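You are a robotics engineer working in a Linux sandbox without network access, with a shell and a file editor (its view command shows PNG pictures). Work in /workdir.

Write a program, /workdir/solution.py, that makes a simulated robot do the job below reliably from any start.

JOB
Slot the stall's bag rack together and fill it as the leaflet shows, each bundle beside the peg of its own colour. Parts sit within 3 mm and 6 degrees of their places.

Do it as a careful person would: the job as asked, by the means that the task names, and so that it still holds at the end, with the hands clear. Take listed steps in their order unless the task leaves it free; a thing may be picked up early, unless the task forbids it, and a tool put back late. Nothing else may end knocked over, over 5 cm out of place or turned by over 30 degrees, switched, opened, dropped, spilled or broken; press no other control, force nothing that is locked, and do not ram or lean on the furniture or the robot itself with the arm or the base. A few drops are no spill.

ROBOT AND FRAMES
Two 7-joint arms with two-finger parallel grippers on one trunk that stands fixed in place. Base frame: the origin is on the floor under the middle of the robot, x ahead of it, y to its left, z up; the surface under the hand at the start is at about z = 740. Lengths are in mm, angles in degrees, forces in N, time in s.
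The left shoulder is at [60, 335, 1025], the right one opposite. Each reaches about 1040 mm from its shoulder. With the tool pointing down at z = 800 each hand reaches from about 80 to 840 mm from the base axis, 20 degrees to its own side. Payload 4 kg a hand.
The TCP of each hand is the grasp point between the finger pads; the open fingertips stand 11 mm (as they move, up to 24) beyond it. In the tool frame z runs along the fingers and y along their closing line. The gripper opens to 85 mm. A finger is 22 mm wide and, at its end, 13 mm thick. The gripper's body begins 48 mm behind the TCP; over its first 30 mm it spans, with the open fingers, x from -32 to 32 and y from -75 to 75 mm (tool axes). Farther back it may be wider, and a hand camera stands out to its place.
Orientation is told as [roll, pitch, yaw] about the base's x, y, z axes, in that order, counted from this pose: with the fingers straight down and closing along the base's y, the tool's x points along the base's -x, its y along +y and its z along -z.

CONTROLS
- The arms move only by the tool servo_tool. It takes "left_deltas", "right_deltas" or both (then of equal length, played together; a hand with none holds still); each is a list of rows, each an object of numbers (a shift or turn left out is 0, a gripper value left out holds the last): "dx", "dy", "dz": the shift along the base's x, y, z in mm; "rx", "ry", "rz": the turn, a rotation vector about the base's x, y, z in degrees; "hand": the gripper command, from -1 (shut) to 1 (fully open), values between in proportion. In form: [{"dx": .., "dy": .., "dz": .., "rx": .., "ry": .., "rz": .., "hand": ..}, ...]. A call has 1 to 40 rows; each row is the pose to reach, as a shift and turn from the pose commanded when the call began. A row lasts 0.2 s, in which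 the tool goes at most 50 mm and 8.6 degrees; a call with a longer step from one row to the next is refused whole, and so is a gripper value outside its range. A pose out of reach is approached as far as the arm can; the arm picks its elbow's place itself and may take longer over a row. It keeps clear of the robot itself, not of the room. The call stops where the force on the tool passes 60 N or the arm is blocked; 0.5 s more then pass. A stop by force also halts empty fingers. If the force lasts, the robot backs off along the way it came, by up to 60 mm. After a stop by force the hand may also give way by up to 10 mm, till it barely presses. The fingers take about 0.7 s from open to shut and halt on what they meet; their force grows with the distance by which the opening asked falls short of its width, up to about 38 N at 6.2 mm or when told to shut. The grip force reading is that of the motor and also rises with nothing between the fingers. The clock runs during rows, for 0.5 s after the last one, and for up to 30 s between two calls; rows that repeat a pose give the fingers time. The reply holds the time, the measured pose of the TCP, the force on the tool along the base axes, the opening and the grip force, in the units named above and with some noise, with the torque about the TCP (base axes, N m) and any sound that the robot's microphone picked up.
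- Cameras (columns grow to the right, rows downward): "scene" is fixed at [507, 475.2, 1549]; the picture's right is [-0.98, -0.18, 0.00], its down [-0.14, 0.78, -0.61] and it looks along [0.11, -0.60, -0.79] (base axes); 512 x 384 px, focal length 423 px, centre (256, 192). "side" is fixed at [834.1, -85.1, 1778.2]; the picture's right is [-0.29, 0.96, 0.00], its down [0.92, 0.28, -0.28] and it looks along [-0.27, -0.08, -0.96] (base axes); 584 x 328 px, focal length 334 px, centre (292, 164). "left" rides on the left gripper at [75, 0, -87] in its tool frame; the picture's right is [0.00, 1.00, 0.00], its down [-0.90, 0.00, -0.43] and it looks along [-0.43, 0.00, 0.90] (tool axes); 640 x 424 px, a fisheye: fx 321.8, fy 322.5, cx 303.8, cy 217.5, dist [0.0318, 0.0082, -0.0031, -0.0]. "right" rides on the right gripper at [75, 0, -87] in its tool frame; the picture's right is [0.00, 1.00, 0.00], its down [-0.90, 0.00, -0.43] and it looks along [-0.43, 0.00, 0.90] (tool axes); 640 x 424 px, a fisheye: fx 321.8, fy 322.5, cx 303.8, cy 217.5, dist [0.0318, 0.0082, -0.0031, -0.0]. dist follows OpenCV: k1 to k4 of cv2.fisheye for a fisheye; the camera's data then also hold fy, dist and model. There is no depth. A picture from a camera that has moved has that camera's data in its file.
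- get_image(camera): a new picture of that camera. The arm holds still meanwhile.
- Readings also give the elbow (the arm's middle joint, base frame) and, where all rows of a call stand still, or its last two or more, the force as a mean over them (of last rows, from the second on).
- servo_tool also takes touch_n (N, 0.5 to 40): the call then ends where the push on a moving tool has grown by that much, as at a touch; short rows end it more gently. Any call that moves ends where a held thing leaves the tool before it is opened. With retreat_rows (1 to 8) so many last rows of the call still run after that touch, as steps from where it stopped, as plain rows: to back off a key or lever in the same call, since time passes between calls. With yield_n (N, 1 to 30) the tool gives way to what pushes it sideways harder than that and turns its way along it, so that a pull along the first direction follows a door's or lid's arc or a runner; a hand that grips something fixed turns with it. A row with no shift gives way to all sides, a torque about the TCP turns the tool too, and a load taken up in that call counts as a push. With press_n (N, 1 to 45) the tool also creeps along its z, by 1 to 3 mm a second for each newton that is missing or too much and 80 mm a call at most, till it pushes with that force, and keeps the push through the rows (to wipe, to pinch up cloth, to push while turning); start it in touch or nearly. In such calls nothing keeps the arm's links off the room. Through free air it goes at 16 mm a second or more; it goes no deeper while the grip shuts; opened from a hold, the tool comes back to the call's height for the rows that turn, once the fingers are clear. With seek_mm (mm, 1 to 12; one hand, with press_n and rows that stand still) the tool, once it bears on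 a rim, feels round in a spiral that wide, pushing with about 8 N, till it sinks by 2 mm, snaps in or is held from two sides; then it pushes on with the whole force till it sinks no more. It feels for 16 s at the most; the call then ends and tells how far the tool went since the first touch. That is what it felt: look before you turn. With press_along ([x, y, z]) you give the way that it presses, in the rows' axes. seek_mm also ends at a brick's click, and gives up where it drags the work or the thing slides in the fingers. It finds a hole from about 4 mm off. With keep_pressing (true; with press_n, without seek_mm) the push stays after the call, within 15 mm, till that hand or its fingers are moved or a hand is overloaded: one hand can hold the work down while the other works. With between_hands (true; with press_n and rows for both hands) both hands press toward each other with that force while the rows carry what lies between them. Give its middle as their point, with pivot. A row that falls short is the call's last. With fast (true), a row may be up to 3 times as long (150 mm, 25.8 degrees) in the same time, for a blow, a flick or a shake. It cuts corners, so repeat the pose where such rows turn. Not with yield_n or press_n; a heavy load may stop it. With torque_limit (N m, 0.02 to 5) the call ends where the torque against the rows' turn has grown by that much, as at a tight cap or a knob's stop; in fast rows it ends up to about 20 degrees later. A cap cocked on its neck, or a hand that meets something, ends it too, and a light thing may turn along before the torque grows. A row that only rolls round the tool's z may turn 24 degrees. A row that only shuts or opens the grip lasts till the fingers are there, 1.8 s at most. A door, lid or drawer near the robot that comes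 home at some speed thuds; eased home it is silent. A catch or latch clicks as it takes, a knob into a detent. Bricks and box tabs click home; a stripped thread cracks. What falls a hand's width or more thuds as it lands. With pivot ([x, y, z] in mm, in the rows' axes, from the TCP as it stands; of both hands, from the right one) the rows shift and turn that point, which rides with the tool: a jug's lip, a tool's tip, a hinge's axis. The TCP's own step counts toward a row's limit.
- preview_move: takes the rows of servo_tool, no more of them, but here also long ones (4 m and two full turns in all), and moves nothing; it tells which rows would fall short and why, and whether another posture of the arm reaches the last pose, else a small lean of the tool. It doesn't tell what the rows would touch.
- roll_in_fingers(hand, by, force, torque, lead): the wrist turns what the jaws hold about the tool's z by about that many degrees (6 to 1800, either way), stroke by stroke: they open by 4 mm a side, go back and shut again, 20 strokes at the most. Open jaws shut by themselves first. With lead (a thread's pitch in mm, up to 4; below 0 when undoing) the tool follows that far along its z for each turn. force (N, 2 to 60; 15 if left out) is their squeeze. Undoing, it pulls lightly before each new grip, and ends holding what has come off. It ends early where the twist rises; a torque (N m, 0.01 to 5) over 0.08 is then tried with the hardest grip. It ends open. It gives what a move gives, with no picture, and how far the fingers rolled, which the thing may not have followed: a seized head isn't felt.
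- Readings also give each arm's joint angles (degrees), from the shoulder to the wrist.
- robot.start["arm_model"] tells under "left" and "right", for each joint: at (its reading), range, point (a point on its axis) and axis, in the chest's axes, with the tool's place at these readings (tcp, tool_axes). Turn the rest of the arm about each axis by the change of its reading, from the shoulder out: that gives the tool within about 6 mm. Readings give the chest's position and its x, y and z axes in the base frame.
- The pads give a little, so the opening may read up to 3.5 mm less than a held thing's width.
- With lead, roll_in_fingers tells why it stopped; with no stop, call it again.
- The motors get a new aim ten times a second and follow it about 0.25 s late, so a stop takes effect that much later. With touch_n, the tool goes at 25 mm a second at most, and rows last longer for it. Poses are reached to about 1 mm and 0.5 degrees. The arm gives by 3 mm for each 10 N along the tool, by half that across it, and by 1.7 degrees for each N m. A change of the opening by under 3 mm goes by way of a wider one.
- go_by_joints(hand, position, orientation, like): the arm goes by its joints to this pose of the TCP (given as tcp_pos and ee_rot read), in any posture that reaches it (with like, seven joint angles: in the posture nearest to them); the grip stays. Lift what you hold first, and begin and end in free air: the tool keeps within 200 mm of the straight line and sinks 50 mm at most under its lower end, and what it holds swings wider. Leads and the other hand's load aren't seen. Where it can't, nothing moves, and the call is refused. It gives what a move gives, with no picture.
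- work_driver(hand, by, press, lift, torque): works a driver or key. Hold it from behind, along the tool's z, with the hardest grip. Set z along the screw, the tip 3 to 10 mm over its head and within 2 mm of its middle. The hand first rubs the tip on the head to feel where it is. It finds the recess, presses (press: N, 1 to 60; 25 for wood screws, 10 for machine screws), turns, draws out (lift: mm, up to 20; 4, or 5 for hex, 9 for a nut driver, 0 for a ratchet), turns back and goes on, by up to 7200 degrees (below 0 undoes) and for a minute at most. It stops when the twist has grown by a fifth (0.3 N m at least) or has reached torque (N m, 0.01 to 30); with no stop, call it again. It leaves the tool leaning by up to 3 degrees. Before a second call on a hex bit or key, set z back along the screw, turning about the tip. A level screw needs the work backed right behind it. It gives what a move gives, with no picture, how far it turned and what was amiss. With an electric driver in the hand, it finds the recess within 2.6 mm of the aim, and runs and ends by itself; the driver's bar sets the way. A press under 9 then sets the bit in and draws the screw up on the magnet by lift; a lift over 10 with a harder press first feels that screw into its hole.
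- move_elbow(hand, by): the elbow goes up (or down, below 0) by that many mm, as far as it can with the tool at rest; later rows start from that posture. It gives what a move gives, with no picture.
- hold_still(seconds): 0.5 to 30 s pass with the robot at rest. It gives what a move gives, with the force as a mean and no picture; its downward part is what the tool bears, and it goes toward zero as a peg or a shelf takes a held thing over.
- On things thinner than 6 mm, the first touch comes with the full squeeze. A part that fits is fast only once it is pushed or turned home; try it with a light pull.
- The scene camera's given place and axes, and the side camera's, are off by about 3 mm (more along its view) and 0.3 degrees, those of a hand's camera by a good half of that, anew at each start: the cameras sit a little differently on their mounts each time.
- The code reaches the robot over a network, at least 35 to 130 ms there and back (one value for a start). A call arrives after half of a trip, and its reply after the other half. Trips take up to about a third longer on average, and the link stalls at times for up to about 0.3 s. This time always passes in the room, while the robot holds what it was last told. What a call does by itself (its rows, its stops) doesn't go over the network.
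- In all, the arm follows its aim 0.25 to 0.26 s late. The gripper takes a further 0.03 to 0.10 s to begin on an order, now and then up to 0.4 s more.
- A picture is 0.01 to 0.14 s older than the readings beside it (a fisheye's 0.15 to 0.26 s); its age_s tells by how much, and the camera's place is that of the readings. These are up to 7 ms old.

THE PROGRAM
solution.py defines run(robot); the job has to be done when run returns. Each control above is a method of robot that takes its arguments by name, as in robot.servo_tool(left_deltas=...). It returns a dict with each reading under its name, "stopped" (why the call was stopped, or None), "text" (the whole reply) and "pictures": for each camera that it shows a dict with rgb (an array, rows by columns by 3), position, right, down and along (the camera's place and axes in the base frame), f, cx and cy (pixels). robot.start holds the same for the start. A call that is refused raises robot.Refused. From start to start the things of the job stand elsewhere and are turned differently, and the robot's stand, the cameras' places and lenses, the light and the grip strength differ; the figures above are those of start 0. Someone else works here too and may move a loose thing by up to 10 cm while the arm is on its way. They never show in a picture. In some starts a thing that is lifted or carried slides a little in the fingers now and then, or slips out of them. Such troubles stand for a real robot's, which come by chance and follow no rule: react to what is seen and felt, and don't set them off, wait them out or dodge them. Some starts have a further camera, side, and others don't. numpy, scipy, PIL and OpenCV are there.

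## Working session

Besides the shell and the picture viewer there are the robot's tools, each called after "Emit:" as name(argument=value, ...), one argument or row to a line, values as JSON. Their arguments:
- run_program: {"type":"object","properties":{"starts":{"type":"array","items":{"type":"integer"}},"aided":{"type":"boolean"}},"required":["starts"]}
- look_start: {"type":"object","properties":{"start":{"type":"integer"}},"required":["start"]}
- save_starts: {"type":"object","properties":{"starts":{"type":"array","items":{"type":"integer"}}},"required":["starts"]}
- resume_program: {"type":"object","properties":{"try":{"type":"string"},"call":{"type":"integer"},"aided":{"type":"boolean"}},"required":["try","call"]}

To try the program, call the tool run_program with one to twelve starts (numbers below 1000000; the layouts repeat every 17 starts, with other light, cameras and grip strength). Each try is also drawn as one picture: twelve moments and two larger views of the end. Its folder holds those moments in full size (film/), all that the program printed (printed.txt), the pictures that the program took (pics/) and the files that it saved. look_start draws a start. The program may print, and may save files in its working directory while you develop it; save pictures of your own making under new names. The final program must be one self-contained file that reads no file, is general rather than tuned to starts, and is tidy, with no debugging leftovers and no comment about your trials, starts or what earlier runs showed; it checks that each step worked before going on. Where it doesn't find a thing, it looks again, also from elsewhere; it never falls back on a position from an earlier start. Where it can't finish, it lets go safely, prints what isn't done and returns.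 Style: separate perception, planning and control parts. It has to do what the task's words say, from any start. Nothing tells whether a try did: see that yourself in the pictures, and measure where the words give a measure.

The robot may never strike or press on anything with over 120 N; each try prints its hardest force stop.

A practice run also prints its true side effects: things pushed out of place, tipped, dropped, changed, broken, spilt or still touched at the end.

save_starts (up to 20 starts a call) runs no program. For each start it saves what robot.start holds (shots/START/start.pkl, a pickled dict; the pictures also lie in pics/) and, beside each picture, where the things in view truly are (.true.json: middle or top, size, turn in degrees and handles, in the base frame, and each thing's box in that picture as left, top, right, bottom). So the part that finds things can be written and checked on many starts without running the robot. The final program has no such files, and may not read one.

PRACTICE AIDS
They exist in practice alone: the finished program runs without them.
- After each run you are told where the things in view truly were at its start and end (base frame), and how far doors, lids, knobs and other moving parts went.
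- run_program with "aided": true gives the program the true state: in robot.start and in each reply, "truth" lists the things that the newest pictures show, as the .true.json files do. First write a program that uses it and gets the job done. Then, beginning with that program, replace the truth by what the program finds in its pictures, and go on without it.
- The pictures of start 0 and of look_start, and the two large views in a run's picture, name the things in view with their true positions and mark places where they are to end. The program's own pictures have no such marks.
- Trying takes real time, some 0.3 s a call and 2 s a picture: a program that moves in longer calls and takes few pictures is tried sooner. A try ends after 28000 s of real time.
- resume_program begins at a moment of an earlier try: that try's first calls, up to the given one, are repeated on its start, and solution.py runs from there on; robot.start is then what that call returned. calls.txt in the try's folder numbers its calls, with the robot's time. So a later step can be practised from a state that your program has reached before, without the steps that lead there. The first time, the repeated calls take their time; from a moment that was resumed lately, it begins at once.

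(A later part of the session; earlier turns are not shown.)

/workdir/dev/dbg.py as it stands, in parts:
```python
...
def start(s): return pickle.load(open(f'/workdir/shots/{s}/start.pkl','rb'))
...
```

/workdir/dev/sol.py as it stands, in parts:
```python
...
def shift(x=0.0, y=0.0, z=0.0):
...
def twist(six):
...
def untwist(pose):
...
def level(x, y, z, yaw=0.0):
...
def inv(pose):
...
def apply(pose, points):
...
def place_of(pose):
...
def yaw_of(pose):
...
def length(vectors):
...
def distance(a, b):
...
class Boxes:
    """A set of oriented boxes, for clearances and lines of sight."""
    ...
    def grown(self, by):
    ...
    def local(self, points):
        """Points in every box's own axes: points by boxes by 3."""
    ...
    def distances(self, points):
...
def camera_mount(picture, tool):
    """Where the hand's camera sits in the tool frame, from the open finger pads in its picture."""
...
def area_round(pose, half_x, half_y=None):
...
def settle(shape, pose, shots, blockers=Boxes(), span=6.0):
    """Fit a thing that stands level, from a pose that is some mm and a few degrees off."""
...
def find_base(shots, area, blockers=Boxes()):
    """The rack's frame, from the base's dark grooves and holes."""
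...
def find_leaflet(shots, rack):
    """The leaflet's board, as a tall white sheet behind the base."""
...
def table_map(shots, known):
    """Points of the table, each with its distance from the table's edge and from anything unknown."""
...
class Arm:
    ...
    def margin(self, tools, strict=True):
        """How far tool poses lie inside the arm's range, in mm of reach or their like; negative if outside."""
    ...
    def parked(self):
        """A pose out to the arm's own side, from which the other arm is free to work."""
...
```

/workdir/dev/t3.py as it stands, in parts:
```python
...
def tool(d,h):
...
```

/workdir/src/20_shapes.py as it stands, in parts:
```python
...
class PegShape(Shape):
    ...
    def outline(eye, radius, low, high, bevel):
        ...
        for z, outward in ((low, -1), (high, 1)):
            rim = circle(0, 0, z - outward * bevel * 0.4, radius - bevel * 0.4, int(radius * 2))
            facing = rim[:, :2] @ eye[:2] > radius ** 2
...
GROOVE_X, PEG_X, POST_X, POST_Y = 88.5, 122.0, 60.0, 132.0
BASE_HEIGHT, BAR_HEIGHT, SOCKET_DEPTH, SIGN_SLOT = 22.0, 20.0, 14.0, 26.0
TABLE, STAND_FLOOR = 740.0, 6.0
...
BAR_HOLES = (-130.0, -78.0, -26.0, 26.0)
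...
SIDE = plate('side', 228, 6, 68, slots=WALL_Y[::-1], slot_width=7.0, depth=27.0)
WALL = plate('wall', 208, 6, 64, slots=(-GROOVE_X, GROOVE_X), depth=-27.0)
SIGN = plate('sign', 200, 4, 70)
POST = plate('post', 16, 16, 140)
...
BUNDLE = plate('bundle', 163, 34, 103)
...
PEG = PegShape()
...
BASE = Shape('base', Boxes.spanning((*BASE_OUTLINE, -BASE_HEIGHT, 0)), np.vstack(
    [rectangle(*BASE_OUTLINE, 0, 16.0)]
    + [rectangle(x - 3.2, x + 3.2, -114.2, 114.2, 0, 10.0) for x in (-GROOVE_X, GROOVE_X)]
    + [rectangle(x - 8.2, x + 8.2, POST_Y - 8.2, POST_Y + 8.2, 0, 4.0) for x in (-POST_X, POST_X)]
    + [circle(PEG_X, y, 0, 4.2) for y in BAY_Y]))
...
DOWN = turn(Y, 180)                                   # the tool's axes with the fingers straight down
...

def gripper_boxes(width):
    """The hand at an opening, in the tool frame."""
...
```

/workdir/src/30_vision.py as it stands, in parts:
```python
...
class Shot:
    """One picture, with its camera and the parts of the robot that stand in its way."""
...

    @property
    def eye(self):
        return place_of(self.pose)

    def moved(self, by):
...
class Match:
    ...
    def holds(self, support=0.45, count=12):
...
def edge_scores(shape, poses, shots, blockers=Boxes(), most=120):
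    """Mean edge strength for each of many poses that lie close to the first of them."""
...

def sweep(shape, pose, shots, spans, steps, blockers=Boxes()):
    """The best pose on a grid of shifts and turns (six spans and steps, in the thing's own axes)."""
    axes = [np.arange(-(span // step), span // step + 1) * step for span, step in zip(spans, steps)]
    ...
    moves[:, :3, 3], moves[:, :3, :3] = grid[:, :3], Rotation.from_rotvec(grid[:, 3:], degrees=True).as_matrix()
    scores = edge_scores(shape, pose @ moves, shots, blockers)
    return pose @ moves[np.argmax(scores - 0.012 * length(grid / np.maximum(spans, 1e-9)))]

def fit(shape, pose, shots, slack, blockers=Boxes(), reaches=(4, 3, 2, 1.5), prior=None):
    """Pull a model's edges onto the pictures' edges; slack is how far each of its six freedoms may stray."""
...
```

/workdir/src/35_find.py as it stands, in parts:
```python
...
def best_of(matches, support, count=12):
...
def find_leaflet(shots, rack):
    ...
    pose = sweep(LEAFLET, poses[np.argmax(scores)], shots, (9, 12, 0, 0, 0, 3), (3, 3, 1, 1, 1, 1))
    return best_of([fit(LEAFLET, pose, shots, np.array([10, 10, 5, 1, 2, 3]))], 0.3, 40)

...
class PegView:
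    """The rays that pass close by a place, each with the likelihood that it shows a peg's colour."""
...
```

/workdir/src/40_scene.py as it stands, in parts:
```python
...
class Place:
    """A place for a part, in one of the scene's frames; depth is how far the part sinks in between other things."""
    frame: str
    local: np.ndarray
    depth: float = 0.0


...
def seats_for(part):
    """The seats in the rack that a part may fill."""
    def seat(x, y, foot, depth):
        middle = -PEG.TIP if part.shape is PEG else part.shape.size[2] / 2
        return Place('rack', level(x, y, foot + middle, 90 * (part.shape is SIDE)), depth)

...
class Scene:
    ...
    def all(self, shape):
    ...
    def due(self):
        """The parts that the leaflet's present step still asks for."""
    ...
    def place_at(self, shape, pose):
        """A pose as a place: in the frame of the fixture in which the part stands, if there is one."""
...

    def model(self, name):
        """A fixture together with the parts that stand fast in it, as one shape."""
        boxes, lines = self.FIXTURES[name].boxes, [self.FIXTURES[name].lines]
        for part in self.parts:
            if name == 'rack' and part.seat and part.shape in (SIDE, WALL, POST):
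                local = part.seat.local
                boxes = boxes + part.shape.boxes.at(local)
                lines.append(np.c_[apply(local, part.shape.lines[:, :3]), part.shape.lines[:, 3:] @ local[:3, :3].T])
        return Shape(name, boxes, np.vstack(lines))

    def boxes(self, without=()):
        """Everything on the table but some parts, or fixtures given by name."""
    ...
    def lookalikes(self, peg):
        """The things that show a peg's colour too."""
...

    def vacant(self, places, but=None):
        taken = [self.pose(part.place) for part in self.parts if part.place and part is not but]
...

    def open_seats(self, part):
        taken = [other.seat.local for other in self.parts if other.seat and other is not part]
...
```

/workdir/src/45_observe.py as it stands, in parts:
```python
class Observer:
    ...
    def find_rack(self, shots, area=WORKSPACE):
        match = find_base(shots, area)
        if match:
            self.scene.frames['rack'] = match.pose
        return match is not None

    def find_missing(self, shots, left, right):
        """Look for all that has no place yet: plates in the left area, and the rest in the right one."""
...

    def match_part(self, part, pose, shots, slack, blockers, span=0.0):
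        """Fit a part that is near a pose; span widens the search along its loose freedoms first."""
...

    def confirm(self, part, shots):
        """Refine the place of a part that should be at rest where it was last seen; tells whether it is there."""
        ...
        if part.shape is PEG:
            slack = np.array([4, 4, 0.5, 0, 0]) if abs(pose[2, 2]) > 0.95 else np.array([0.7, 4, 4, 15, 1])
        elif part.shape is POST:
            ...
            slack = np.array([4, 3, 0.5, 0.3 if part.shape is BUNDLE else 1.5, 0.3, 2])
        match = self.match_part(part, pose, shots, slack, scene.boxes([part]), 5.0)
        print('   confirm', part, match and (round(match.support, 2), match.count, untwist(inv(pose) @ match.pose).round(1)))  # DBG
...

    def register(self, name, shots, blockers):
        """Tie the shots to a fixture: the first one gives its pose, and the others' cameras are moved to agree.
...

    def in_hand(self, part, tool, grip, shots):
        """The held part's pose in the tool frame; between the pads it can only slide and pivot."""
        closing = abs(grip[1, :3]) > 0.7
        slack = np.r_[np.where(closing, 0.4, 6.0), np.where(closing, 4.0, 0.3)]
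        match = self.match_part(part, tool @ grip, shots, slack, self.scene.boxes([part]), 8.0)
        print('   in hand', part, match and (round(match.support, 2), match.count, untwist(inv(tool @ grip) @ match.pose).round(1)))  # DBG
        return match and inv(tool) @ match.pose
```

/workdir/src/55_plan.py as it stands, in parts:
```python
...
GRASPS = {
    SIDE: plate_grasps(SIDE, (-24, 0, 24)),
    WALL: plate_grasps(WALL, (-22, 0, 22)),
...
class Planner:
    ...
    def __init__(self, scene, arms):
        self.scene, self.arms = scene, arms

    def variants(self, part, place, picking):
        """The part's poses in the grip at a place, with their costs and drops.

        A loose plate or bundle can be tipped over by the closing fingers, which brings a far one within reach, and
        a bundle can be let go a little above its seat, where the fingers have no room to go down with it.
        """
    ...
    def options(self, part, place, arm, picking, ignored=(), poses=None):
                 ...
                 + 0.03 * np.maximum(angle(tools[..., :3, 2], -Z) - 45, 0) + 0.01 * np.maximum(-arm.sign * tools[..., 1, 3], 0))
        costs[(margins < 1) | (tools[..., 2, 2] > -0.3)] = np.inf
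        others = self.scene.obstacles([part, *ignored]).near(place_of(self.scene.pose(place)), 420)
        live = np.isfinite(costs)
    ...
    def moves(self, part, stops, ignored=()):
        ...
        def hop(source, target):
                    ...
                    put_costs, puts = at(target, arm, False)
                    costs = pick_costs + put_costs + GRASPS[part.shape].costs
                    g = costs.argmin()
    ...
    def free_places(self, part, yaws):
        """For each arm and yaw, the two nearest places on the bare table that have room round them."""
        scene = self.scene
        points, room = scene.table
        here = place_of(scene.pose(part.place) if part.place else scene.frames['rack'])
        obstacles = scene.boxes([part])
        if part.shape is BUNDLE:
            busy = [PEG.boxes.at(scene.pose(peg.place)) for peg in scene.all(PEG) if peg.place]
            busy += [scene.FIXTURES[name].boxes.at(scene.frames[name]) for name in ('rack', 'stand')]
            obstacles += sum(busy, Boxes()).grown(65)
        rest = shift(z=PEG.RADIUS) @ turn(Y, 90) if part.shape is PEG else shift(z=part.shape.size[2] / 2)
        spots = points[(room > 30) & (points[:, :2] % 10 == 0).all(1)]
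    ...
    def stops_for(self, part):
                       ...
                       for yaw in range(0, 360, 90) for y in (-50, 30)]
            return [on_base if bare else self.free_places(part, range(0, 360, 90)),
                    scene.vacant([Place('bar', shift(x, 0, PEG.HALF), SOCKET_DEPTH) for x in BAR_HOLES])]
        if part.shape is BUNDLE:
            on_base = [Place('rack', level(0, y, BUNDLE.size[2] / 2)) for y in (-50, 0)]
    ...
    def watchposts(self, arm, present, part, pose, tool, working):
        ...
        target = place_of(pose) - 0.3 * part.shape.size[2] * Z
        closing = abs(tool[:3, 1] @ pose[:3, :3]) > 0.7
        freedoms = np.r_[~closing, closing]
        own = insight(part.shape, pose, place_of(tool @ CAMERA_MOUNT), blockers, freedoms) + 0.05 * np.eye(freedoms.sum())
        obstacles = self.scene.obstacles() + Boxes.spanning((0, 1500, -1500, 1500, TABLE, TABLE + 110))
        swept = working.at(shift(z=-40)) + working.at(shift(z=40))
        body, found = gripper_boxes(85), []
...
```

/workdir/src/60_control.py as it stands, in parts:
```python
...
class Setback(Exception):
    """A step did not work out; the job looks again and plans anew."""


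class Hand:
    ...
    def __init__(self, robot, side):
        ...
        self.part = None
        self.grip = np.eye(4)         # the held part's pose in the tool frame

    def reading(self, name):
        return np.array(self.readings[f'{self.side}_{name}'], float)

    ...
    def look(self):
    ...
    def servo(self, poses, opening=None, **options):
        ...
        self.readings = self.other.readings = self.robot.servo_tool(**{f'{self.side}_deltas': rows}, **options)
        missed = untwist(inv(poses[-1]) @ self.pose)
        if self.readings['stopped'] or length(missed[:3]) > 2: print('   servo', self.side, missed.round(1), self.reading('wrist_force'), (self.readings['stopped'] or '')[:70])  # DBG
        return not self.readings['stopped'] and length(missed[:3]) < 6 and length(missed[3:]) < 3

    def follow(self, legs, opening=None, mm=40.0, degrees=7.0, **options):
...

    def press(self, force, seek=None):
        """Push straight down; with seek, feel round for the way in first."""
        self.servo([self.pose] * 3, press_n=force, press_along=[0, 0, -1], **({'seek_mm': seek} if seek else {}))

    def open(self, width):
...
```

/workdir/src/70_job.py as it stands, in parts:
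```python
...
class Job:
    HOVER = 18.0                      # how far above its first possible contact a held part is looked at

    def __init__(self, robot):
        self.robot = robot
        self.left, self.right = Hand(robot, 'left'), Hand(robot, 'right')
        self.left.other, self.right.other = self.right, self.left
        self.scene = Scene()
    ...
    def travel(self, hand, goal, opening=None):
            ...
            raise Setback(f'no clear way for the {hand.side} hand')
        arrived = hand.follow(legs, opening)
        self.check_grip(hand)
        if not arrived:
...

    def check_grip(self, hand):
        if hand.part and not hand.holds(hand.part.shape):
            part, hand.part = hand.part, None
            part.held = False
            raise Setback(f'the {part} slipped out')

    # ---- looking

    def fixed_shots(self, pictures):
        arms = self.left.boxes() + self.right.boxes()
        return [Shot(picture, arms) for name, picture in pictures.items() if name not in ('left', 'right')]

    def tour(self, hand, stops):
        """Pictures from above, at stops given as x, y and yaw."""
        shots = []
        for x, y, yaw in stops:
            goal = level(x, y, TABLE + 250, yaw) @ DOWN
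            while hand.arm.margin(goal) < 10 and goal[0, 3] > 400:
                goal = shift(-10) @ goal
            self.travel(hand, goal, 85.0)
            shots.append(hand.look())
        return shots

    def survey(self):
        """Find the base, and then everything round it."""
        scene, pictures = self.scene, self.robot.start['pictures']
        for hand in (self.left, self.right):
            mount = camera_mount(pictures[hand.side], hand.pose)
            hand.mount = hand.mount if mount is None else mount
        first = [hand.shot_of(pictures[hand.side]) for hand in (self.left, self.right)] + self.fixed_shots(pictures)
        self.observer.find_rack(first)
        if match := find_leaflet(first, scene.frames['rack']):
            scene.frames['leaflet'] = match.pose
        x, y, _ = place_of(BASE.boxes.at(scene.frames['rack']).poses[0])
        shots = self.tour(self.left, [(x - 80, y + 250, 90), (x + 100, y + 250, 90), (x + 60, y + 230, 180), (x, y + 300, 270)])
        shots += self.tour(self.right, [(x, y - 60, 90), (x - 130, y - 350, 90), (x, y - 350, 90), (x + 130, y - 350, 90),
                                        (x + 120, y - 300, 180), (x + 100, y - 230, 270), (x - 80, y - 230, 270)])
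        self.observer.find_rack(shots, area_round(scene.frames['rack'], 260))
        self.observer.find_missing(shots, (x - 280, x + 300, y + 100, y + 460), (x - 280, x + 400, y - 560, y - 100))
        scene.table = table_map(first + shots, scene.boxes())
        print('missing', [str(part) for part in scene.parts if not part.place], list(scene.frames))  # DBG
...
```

View /workdir/v/a.png

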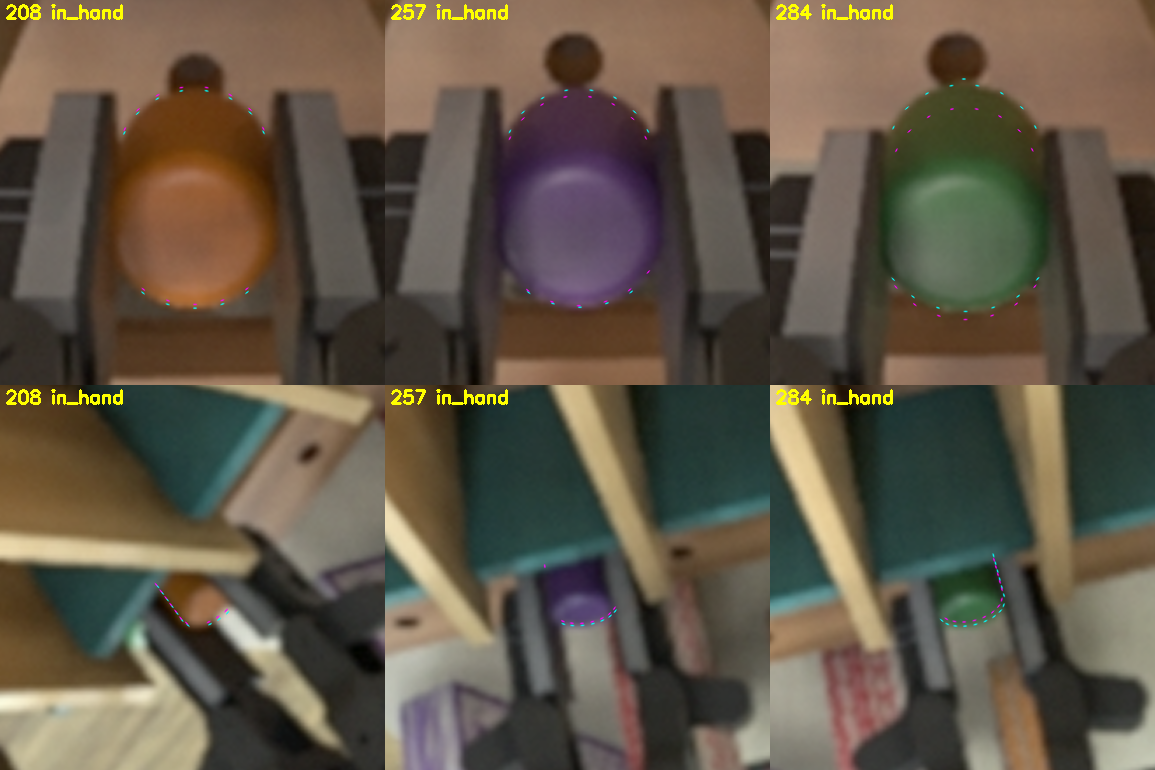

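```bash
cd /workdir; python3 - <<'E'
import re
def sub(f,a,b,n=1):
    s=open(f).read(); assert s.count(a)>=1,(f,a); s=s.replace(a,b) if n==0 else s.replace(a,b,n); open(f,'w').write(s)
# control
f='src/60_control.py'
sub(f,"""        self.grip = np.eye(4)         # the held part's pose in the tool frame
""","""        self.grip = np.eye(4)         # the held part's pose in the tool frame
        self.pose = self.measured()   # the tool's pose, with the readings' noise averaged over the last free moves
        self.averaged = 1
""")
sub(f,"""    @property
    def pose(self):
""","""    def measured(self):
""")
sub(f,"""        missed = untwist(inv(poses[-1]) @ self.pose)
        if self.readings['stopped'] or length(missed[:3]) > 2: print('   servo', self.side, missed.round(1), self.reading('wrist_force'), (self.readings['stopped'] or '')[:70])  # DBG
        return not self.readings['stopped'] and length(missed[:3]) < 6 and length(missed[3:]) < 3
""","""        missed = untwist(inv(poses[-1]) @ self.measured())
        if self.readings['stopped'] or length(missed[:3]) > 3: print('   servo', self.side, missed.round(1), self.reading('wrist_force'), (self.readings['stopped'] or '')[:90])  # DBG
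        free = not self.readings['stopped'] and 'press_n' not in options
        self.averaged = min(self.averaged + 1, 5) if free and length(missed[:3]) < 3.5 and length(missed[3:]) < 1.5 else 1
        self.pose = poses[-1] @ twist(missed / self.averaged)
        return free and length(missed[:3]) < 6 and length(missed[3:]) < 3
""")
sub(f,"""    def press(self, force, seek=None):
        \"\"\"Push straight down; with seek, feel round for the way in first.\"\"\"
        self.servo([self.pose] * 3, press_n=force, press_along=[0, 0, -1], **({'seek_mm': seek} if seek else {}))
""","""    def seek(self, radius):
        \"\"\"Feel round on a rim for the way in, and push down.\"\"\"
        self.servo([self.pose] * 3, press_n=11.0, press_along=[0, 0, -1], seek_mm=radius)
""")
# shapes
sub('src/20_shapes.py','int(radius * 2))','int(radius * 3))')
# vision: sweep about a point
f='src/30_vision.py'
sub(f,'''def sweep(shape, pose, shots, spans, steps, blockers=Boxes()):
    """The best pose on a grid of shifts and turns (six spans and steps, in the thing's own axes)."""''','''def sweep(shape, pose, shots, spans, steps, blockers=Boxes(), pivot=(0, 0, 0)):
    """The best pose on a grid of shifts and of turns about a pivot (six spans and steps, in the thing's own axes)."""''')
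sub(f,"""    scores = edge_scores(shape, pose @ moves, shots, blockers)
""","""    moves = shift(*pivot) @ moves @ inv(shift(*pivot))
    scores = edge_scores(shape, pose @ moves, shots, blockers)
""")
sub('src/35_find.py','np.array([10, 10, 5, 1, 2, 3]))], 0.3, 40)','np.array([10, 10, 5, 1, 2, 3]))], 0.45, 40)')
# observe
f='src/45_observe.py'
s=open(f).read()
a=s.index('    def match_part'); b=s.index('    def confirm')
s=s[:a]+'''    def match_part(self, part, pose, shots, slack, span=5.0):
        """Fit a part that rests near a pose; span widens the search along its loose freedoms first."""
        blockers = self.scene.boxes([part])
        if part.shape is PEG:
            view = PegView(part.colour, place_of(pose), shots, blockers, self.scene.lookalikes(part))
            blob = view.fit(pose, np.r_[abs(pose[:3, :3]) @ slack[:3], slack[3:5]])
            outlines = [fit(PEG, guess, shots, slack, blockers, prior=pose) for guess in (pose, blob.pose)]
            return (best_of(outlines, 0.55) or blob) if blob.holds(0.6, 20) else None
        spans = np.where(slack >= 2, span * np.array([1, 1, 1, 0.6, 0.6, 0.6]), 0.0)
        guess = sweep(part.shape, pose, shots, spans, np.maximum(spans / 6, 0.5), blockers)
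        return best_of([fit(part.shape, guess, shots, slack, blockers, (3, 2, 1.5))], 0.4)

'''+s[b:]
s=s.replace("np.array([4, 4, 0.5, 0, 0]) if abs(pose[2, 2]) > 0.95 else np.array([0.7, 4, 4, 15, 1])","np.array([4, 4, 0.5, 0, 0, 0]) if abs(pose[2, 2]) > 0.95 else np.array([0.7, 4, 4, 15, 1, 0])")
s=s.replace("self.match_part(part, pose, shots, slack, scene.boxes([part]), 5.0)","self.match_part(part, pose, shots, slack)")
a=s.index('    def in_hand')
s=s[:a]+'''    def in_hand(self, part, tool, grip, shots):
        """The held part's pose in the tool frame, or None if it can't be made out.

        Between the pads it can only slide and pivot; it is taken to have done so only if that fits clearly better.
        """
        shape, pose, blockers = part.shape, tool @ grip, self.scene.boxes([part])
        free = sliding_freedoms(grip)
        firm = fit(shape, pose, shots, np.where(free, (0.6, 0.6, 0.6, 0.3, 0.3, 0.3), 0.25), blockers, (3, 2, 1.5))
        guess = sweep(shape, pose, shots, free * (10, 10, 10, 8, 8, 8), np.ones(6), blockers, apply(inv(grip), 14 * Z))
        slid = fit(shape, guess, shots, np.where(free, 3.0, 0.25), blockers, (3, 2, 1.5))
        match = best_of([slid if slid.support > firm.support + 0.1 else firm], 0.4)
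        print('   in hand', part, firm.count, *[(round(m.support, 2), untwist(inv(pose) @ m.pose)[free].round(1)) for m in (firm, slid)], 'SLID' if match is slid else '')  # DBG
        return match and inv(tool) @ match.pose
'''
open(f,'w').write(s)
sub('src/20_shapes.py','def gripper_boxes(width):','''def sliding_freedoms(grip):
    """Which of a held part's six freedoms the pads leave open, given its pose in the tool frame."""
    closing = abs(grip[1, :3]) > 0.7
    return np.r_[~closing, closing]


def gripper_boxes(width):''')
f='src/55_plan.py'
sub(f,"""        closing = abs(tool[:3, 1] @ pose[:3, :3]) > 0.7
        freedoms = np.r_[~closing, closing]
""","""        freedoms = sliding_freedoms(inv(tool) @ pose)
""")
sub(f,"swept = working.at(shift(z=-40)) + working.at(shift(z=40))","swept = sum((working.at(shift(z=z)) for z in (-110, -55, 15)), Boxes())")
sub(f,"""        costs[(margins < 1) | (tools[..., 2, 2] > -0.3)] = np.inf
""","""        costs[(margins < 1) | (tools[..., 2, 2] > (-0.94 if place.snug and not picking else -0.3))] = np.inf
""")
sub(f,"""                    scene.vacant([Place('bar', shift(x, 0, PEG.HALF), SOCKET_DEPTH) for x in BAR_HOLES])]
""","""                    [Place('rack', shift(seat.local[0, 3], POST_Y, PEG.HALF), SOCKET_DEPTH)
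                     for seat in scene.open_seats(scene.all(POST)[0]) if not scene.all(POST)[0].seat],
                    scene.vacant([Place('bar', shift(x, 0, PEG.HALF), SOCKET_DEPTH, True) for x in BAR_HOLES])]
""")
f='src/40_scene.py'
sub(f,'''    """A place for a part, in one of the scene's frames; depth is how far the part sinks in between other things."""
    frame: str
    local: np.ndarray
    depth: float = 0.0
''','''    """A place for a part, in one of the scene's frames."""
    frame: str
    local: np.ndarray
    depth: float = 0.0                # how far the part sinks in between other things
    snug: bool = False                # a peg's hole, which takes a firm grip from straight above
''')
sub(f,"90 * (part.shape is SIDE)), depth)","90 * (part.shape is SIDE)), depth, part.shape is PEG)")
E
python3 - <<'E'
f='/workdir/src/55_plan.py'
s=open(f).read()
a=s.index("            return [on_base if bare else self.free_places(part, range(0, 360, 90)),"); b=s.index("        if part.shape is BUNDLE:\n            on_base")
s=s[:a]+'''            in_sockets = [Place('rack', shift(x, POST_Y, PEG.HALF), SOCKET_DEPTH) for x in (-POST_X, POST_X)]
            in_bar = [Place('bar', shift(x, 0, PEG.HALF), SOCKET_DEPTH, True) for x in BAR_HOLES]
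            return [on_base if bare else self.free_places(part, range(0, 360, 90)), scene.vacant(in_sockets),
                    scene.vacant(in_bar)]
'''+s[b:]
open(f,'w').write(s)
f='/workdir/src/40_scene.py'
s=open(f).read()
a=s.index("    def vacant"); b=s.index("    def open_seats")
s=s[:a]+'''    def vacant(self, places):
        taken = self.boxes(self.FIXTURES)
        return [place for place in places if taken.distances(place_of(self.pose(place))[None]).min(initial=99) > 5]

'''+s[b:]
open(f,'w').write(s)
E
cd /workdir; python3 dev/build.py; cd dev; time python3 f4.py 1 4 6 7 10 11 12 14 16 2>&1 | cut -c1-420
```

```text
== 1 n 22 t 11 pb:r>table c1 x1 t12 o68 d0[ 760. -380.] | op:r>rack c11 x-4 t-90 o26 d0 | op:l>rack c13 x8 t45 o32 d0 | op:l>bar c5 x0 t10 o32 d0 | rb:r>rack c27 x-41 t-12 o68 d33
== 4 n 26 t 11 gp:r>rack c10 x-4 t-90 o32 d0 | gp:r>rack c13 x8 t45 o32 d0 | gp:r>bar c4 x0 t10 o32 d0 | rb:r>table c0 x-0 t-0 o68 d0[ 730. -410.] | ob:l>table c27 x22 t24 o68 d0[720. 470.] | pp:r>rack c9 x-4 t-90 o32 d0 | pp:r>rack c13 x8 t45 o32 d0 | pp:r>bar c4 x0 t10 o32 d0 | gb:r>rack c33 x-20 t-0 o68 d21
== 6 n 21 t 9 pp:r>rack c10 x-4 t-90 o32 d0 | pp:r>rack c13 x8 t45 o32 d0 | pp:r>bar c4 x0 t10 o32 d0 | side:r>rack c15 x-24 t-40 o30 d0 | sign:l>rack c21 x-20 t50 o22 d0
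== 7 n 22 t 23 rb:r>table c2 x-0 t-0 o46 d0[ 700. -480.] | pp:r>rack c9 x-4 t-90 o32 d0 | pp:r>rack c13 x8 t45 o32 d0 | pp:r>bar c4 x-0 t-10 o32 d0 | rp:r>rack c33 x5 t-3 o32 d0
== 10 n 26 t 19 pp:r>rack c10 x-4 t-90 o32 d0 | pp:l>rack c14 x8 t45 o32 d0 | pp:r>bar c3 x-0 t-0 o32 d0 | rb:r>rack c1 x-0 t-0 o46 d0 | rb:l>table c0 x-0 t-0 o68 d0[520. 470.] | rp:r>rack c8 x6 t105 o32 d0 | rp:l>rack c14 x7 t60 o32 d0 | rp:r>bar c3 x5 t-3 o32 d0
== 11 n 21 t 8 rp:r>rack c11 x4 t90 o32 d0 | rp:r>rack c14 x8 t45 o32 d0 | rp:r>bar c3 x-0 t-0 o32 d0
== 12 n 24 t 7 pp:r>rack c10 x-4 t-90 o32 d0 | pp:r>rack c15 x8 t45 o32 d0 | pp:r>bar c3 x5 t-3 o32 d0 | rp:r>rack c11 x-6 t-105 o32 d0 | rp:r>rack c15 x8 t45 o32 d0 | rp:r>bar c5 x-0 t-10 o32 d0
== 14 n 24 t 10 pp:r>rack c10 x-4 t-90 o32 d0 | pp:r>rack c14 x8 t45 o32 d0 | pp:r>bar c3 x-0 t-0 o32 d0 | rp:r>rack c25 x-4 t-90 o32 d0 | rp:r>rack c14 x8 t45 o32 d0 | rp:r>bar c4 x5 t-3 o32 d0
== 16 n 24 t 13 rb:r>table c0 x-0 t-0 o54 d0[ 610. -480.] | pp:r>rack c36 x-7 t-60 o26 d0 | pp:r>bar c4 x-0 t-10 o32 d0 | op:r>rack c13 x4 t90 o32 d0 | op:l>rack c14 x8 t45 o32 d0 | op:r>bar c5 x-0 t-10 o32 d0
real	1m53.085s
user	1m44.182s
sys	0m8.436s
```

```bash
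cd /workdir; python3 - <<'E'
def sub(f,a,b,n=1):
    s=open(f).read(); assert s.count(a)>=1,(f,a); s=s.replace(a,b,n); open(f,'w').write(s)
f='src/70_job.py'
s=open(f).read()
a=s.index('    def check_grip'); 
head=s[:a].replace("""    HOVER = 18.0                      # how far above its first possible contact a held part is looked at
""","""    HOVERS = (50.0, 16.0)             # how far above its first possible contact a held part is looked at
    MOST_SETBACKS = 14
""").replace("""        self.left, self.right = Hand(robot, 'left'), Hand(robot, 'right')
""","""        self.hands = self.left, self.right = Hand(robot, 'left'), Hand(robot, 'right')
""").replace("""        arrived = hand.follow(legs, opening)
""","""        arrived = hand.follow(legs, opening)
""")
s=head+'''    def check_grip(self, hand):
        if hand.part and not hand.holds(hand.part.shape):
            part, hand.part = hand.part, None
            part.held = False
            print('LOST', part, 'width', hand.width, 'at', place_of(hand.pose).round())  # DBG
            raise Lost(f'the {part} slipped out')

    # ---- looking

    def fixed_shots(self, pictures):
        arms = self.left.boxes() + self.right.boxes()
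        return [Shot(picture, arms) for name, picture in pictures.items() if name not in ('left', 'right')]

    def tour(self, hand, stops):
        """Pictures from above, at stops given as x, y and yaw."""
        shots = []
        for x, y, yaw in stops:
            goal = level(x, y, TABLE + 250 + 130 * bool(hand.part), yaw) @ DOWN
            while hand.arm.margin(goal) < 10 and goal[0, 3] > 400:
                goal = shift(-10) @ goal
            self.travel(hand, goal, None if hand.part else 85.0)
            shots.append(hand.look())
        return shots

    def first_look(self):
        """Locate the hands' cameras on their mounts, and the base and the leaflet on the table."""
        pictures = self.robot.start['pictures']
        for hand in self.hands:
            mount = camera_mount(pictures[hand.side], hand.pose)
            hand.mount = hand.mount if mount is None else mount
        shots = [hand.shot_of(pictures[hand.side]) for hand in self.hands] + self.fixed_shots(pictures)
        self.observer.find_rack(shots)
        if match := find_leaflet(shots, self.scene.frames['rack']):
            self.scene.frames['leaflet'] = match.pose
        return shots

    def survey(self, others=()):
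        """Look over the whole table, and find anew all that is not yet seated."""
        scene = self.scene
        for hand in self.hands:
            if hand.pose[2, 3] < TABLE + 220:
                hand.glide(shift(z=TABLE + 240 - hand.pose[2, 3]) @ hand.pose)
        x, y, _ = place_of(BASE.boxes.at(scene.frames['rack']).poses[0])
        shots = self.tour(self.left, [(x - 80, y + 250, 90), (x + 100, y + 250, 90), (x + 60, y + 230, 180), (x, y + 300, 270)])
        shots += self.tour(self.right, [(x, y - 60, 90), (x - 130, y - 350, 90), (x, y - 350, 90), (x + 130, y - 350, 90),
                                        (x + 120, y - 300, 180), (x + 100, y - 230, 270), (x - 80, y - 230, 270)])
        scene.forget_loose()
        self.observer.find_rack(shots, area_round(scene.frames['rack'], 260))
        self.observer.find_missing(shots, (x - 280, x + 300, y + 100, y + 460), (x - 280, x + 400, y - 560, y - 100))
        scene.table = table_map([*others, *shots], scene.boxes())
        print('missing', [str(part) for part in scene.parts if not part.place], list(scene.frames))  # DBG

    def watch(self, hand):
        """Bring the other hand to where it sees the part that this one holds; tells whether there is such a place."""
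        watcher = hand.other
        posts = self.planner.watchposts(watcher.arm, watcher.pose, hand.part, hand.pose @ hand.grip, hand.pose, hand.boxes())
        for post in posts[:6]:
            if distance(post, watcher.pose) < 0.01 and watcher.width > 80:
                return True
            if legs := self.way(watcher, post, 85.0):
                return watcher.follow(legs, 85.0)
        return False

    def look_at(self, hand, target, watched):
        """Pictures of a place from the working hand and the watching one, tied to the place's fixture."""
        shots = [hand.look()] + ([hand.other.look()] if watched else [])
        if target.frame not in ('rack', 'bar'):
            return shots
        held = hand.part.shape.boxes.at(hand.pose @ hand.grip).grown(1.0) if hand.part else Boxes()
        tied = self.observer.register(target.frame, shots, held)
        if not tied:
            raise Lost(f'the {target.frame} is not where it was')
        return tied

    # ---- one move

    def pick(self, hand, move):
        """Look at the part from above, grip it and lift it clear."""
        scene, part = self.scene, move.part
        planned, gripped = scene.pose(part.place), scene.frames[part.place.frame] @ move.pick.local
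        tool = gripped @ move.grasp
        height = max(45.0, TABLE + BUNDLE.size[2] + 40 - tool[2, 3])
        self.travel(hand, shift(z=height) @ tool, move.pick.opening)
        for above in (35.0, 0.0) if height > 75 else (0.0,):
            if not self.observer.confirm(part, [hand.look()]):
                raise Lost(f'the {part} is not where it was')
            goal = scene.pose(part.place) @ inv(planned) @ tool
            if distance(goal, tool) > 6 or length(untwist(inv(tool) @ goal)[3:]) > 12:
                raise Setback(f'the {part} has moved')
            hand.glide(shift(z=hand.pose[2, 3] - goal[2, 3] - 3) @ goal)
            if not hand.feel(shift(z=above) @ goal, 5.0) and distance(hand.pose, shift(z=above) @ goal) > 3:
                hand.rise(40.0)
                raise Lost(f'the fingers met something on their way to the {part}')
        hand.shut()
        if not hand.holds(part.shape):
            print('   width', hand.width)  # DBG
            hand.open(move.pick.opening)
            hand.rise(50.0)
            raise Lost(f'the fingers missed the {part}')
        grip, depth = inv(move.grasp), part.place.depth
        hand.part, hand.grip = part, grip @ twist(sliding_freedoms(grip) * untwist(move.grasp @ inv(hand.pose) @ goal @ grip))
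        part.place, part.seat, part.held = None, None, True
        lifted = hand.rise(depth + 10, 20.0)
        self.check_grip(hand)
        if not lifted:
            raise Setback(f'the {part} is stuck')

    def sight(self, hand, target, option, watched):
        """Measure the held part and its place; returns the tool's pose with the part in it, and whether it was seen."""
        shots = self.look_at(hand, target, watched)
        grip = self.observer.in_hand(hand.part, hand.pose, hand.grip, shots)
        hand.grip = hand.grip if grip is None else grip
        return self.scene.frames[target.frame] @ option.local @ inv(hand.grip), grip is not None

    def align(self, hand, target, option, height, watched):
        """Bring the held part to a height over its place, by sight; returns the tool's pose with the part in it."""
        goal = self.scene.frames[target.frame] @ option.local @ inv(hand.grip)
        for _ in range(3):
            hand.feel(shift(z=height) @ goal, 8.0)
            self.check_grip(hand)
            before, (goal, _) = goal, self.sight(hand, target, option, watched)
            change = untwist(inv(before) @ goal)
            print('   change', change.round(1))  # DBG
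            if length(change[:3]) < 4 and length(change[3:]) < 1.5:
                break
        return goal

    def lower(self, hand, goal, target, option):
        """Lower the held part to a tool pose, feeling for the way in where it bears early; tells whether it got there."""
        def short():
            return hand.pose[2, 3] - goal[2, 3]

        hand.feel(shift(z=max(target.depth, option.drop) + 6) @ goal, 6.0)
        if option.drop:
            return hand.feel(shift(z=option.drop) @ goal, 5.0, 3.0)
        hand.feel(shift(z=-12) @ goal, 5.0, 3.0)
        for _ in range(2):
            self.check_grip(hand)
            before = short()
            print('   short', round(short(), 1), (place_of(hand.pose) - place_of(goal)).round(1))  # DBG
            if before < 2.5 or not target.depth or (hand.part.shape is PEG and not target.snug):
                break
            hand.seek(3.0)
            print('   sought', round(short(), 1), (place_of(hand.pose) - place_of(goal)).round(1))  # DBG
            if short() > before - 2:
                break
        return short() < 3.5

    def put(self, hand, target, option):
        """Set the held part into a place, let go of it and check where it rests."""
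        scene, part = self.scene, hand.part
        high, low = max(target.depth, option.drop) + np.array(self.HOVERS)
        self.travel(hand, shift(z=high) @ scene.frames[target.frame] @ option.local @ inv(hand.grip))
        watched = self.watch(hand)
        for attempt in range(4):
            if attempt != 1:
                self.align(hand, target, option, high, watched)
            goal = self.align(hand, target, option, low, watched)
            if self.lower(hand, goal, target, option):
                goal, seen = self.sight(hand, target, option, watched)
                error = untwist(inv(shift(z=option.drop) @ goal @ hand.grip) @ hand.pose @ hand.grip)
                print('   home', seen, error.round(1))  # DBG
                if not target.depth or (length(error[:3]) < 5 and length(error[3:]) < 5):
                    break
            hand.rise(low - (hand.pose[2, 3] - goal[2, 3]), 25.0)
            self.check_grip(hand)
        else:
            raise Setback(f'the {part} does not go in')
        if part.shape in (SIDE, WALL, POST, SIGN) or target.snug:
            hand.feel(shift(z=-15) @ hand.pose, 9.0, 2.5)
        hand.open(option.opening)
        hand.part, part.held, part.place = None, False, Place(target.frame, option.local, target.depth)
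        hand.rise(45.0)
        self.verify(hand, part, target, watched)

    def verify(self, hand, part, target, watched):
        """Measure where a part has come to rest; it counts as seated only if it sits as it should."""
        scene = self.scene
        shots = self.look_at(hand, target, watched)
        meant = scene.pose(part.place)
        match = self.observer.match_part(part, meant, shots, np.array([3, 1.9, 1.9, 1.9, 1.9, 1.9]))
        if match is None:
            raise Lost(f'the {part} is not where it was put')
        error = untwist(inv(meant) @ match.pose)
        print('   verify', round(match.support, 2), match.count, error.round(1))  # DBG
        if length(error[:3]) > 3.5 or length(error[3:]) > 5:
            part.place = scene.place_at(part.shape, match.pose)
            print('OFF', part, error.round(1))  # DBG
        elif any(distance(scene.pose(seat), scene.pose(target)) < 1 for seat in seats_for(part)):
            part.seat = part.place

    def put_away(self, hand, regrip):
        """Find a place for a part that is still held after a setback: its seat, or first one to grip it anew."""
        part = hand.part
        choices = self.planner.stops_for(part)[::-1]
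        if part in self.scene.due():
            choices.insert(len(choices) if regrip else 0, self.scene.open_seats(part))
        for places in choices:
            if found := self.planner.put_with(part, hand.arm, inv(hand.grip), places):
                print('MOVE away', part, found[0].frame)  # DBG
                return self.put(hand, *found)
        raise Lost(f'there is no place for the {part}')

    # ---- the steps

    def carry_on(self, regrip):
        """Work through the leaflet's steps from the present state."""
        for hand in self.hands:
            if hand.part:
                self.put_away(hand, regrip)
        for _ in range(4 * len(self.scene.parts)):
            if not self.scene.due():
                return
            move = self.planner.next_move()
            if move is None:
                raise Lost(f'no way was found to bring the {self.scene.due()[0]} into the rack')
            hand = self.hand_of(move.arm)
            print('MOVE', move.part, hand.side, move.target.frame, place_of(move.target.local).round(), round(move.cost), 'drop', move.put.drop, 't', self.left.readings['t'])  # DBG
            self.planner.tried(move)
            self.pick(hand, move)
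            self.put(hand, move.target, move.put)

    def do(self):
        self.survey(self.first_look())
        setback = None
        for _ in range(self.MOST_SETBACKS):
            try:
                if isinstance(setback, Lost):
                    self.survey()
                self.carry_on(regrip=not isinstance(setback, Lost))
                break
            except Setback as error:
                if 'no way was' in str(error) and str(error) == str(setback): break  # DBG
                setback = error
                print('Setback:', setback)
        for hand in self.hands:
            if not hand.part:
                self.travel(hand, hand.arm.parked(), 85.0)
        print('Not done:', [str(part) for part in self.scene.parts if not part.seat])


def run(robot):
    try:
        Job(robot).do()
    except Setback as setback:
        print('Not done:', setback)
'''
open(f,'w').write(s)
sub('src/60_control.py','''    """A step did not work out; the job looks again and plans anew."""
''','''    """A step did not work out; the job plans anew."""


class Lost(Setback):
    """Something is not where it was thought to be; the job looks over the table before it plans anew."""
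''')
f='src/45_observe.py'
s=open(f).read()
a=s.index('    def register'); b=s.index('    def in_hand')
s=s[:a]+'''    def register(self, name, shots, held):
        """Tie shots to a fixture: the first one gives its pose, and the others' cameras are moved to agree.

        Returns the shots that show the fixture, or nothing if the first one does not.
        """
        scene = self.scene
        model, frame, blockers = scene.model(name), scene.frames[name], scene.boxes([name, *scene.fast(name)]) + held
        matches = []
        for shot in shots:
            guess = sweep(model, frame, [shot], (4, 4, 0, 0, 0, 0.6), (0.8, 0.8, 1, 1, 1, 0.3), blockers)
            matches.append(fit(model, guess, [shot], np.array([3, 3, 1, 0.25, 0.25, 0.5]), blockers, (3, 2, 1.5)))
        print('   register', [(round(m.support, 2), m.count, untwist(inv(frame) @ m.pose)[[0, 1, 2, 5]].round(1)) for m in matches])  # DBG
        if not matches[0].holds(0.35, 25):
            return []
        seen = matches[0].pose
        scene.frames[name] = level(*place_of(seen), yaw_of(seen))
        return [shot.moved(seen @ inv(match.pose)) for shot, match in zip(shots, matches) if match.holds(0.35, 25)]

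'''+s[b:]
s=s.replace('''        match = find_base(shots, area)
        if match:
            self.scene.frames['rack'] = match.pose
''','''        scene = self.scene
        if scene.fast('rack'):
            model, blockers = scene.model('rack'), scene.boxes(['rack', *scene.fast('rack')])
            match = best_of([settle(model, scene.frames['rack'], shots, blockers)], 0.45, 60)
        else:
            match = find_base(shots, area)
        if match:
            scene.frames['rack'] = match.pose
''')
open(f,'w').write(s)
f='src/40_scene.py'
sub(f,'''        for part in self.parts:
            if name == 'rack' and part.seat and part.shape in (SIDE, WALL, POST):
                local = part.seat.local
                boxes = boxes + part.shape.boxes.at(local)
                lines.append(np.c_[apply(local, part.shape.lines[:, :3]), part.shape.lines[:, 3:] @ local[:3, :3].T])
''','''        for part in self.fast(name):
            local = part.seat.local
            boxes = boxes + part.shape.boxes.at(local)
            lines.append(np.c_[apply(local, part.shape.lines[:, :3]), part.shape.lines[:, 3:] @ local[:3, :3].T])
''')
sub(f,'''    def model(self, name):''','''    def forget_loose(self):
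        for part in self.parts:
            part.place = part.seat
        for name in ('bar', 'stand'):
            self.frames.pop(name, None)

    def fast(self, name):
        """The parts that stand in a fixture without play."""
        return [part for part in self.parts if name == 'rack' and part.seat and part.shape in (SIDE, WALL, POST)]

    def model(self, name):''')
f='src/55_plan.py'
sub(f,'''        self.scene, self.arms = scene, arms
''','''        self.scene, self.arms = scene, arms
        self.wear = {(part, arm): np.zeros(len(GRASPS[part.shape].poses)) for part in scene.parts for arm in arms}

    def tried(self, move):
        """Make a grasp dearer, so that a move which has to be made again is made another way."""
        self.wear[move.part, move.arm] += 1.5 * (GRASPS[move.part.shape].poses == move.grasp).all((1, 2))
''')
sub(f,"costs = pick_costs + put_costs + GRASPS[part.shape].costs","costs = pick_costs + put_costs + GRASPS[part.shape].costs + self.wear[part, arm]")
sub(f,"""            return [on_base if bare else self.free_places(part, range(0, 360, 90)), scene.vacant(in_sockets),""","""            return [on_base if bare else self.free_places(part, range(0, 360, 90)), scene.vacant(in_sockets),""")
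f='src/40_scene.py'
sub(f,"        return [place for place in places if taken.distances(","        return [place for place in places if place.frame in self.frames and taken.distances(")
E
python3 dev/build.py dev/wrap.py; python3 -c "import solution"
```

```text
(no output)
```

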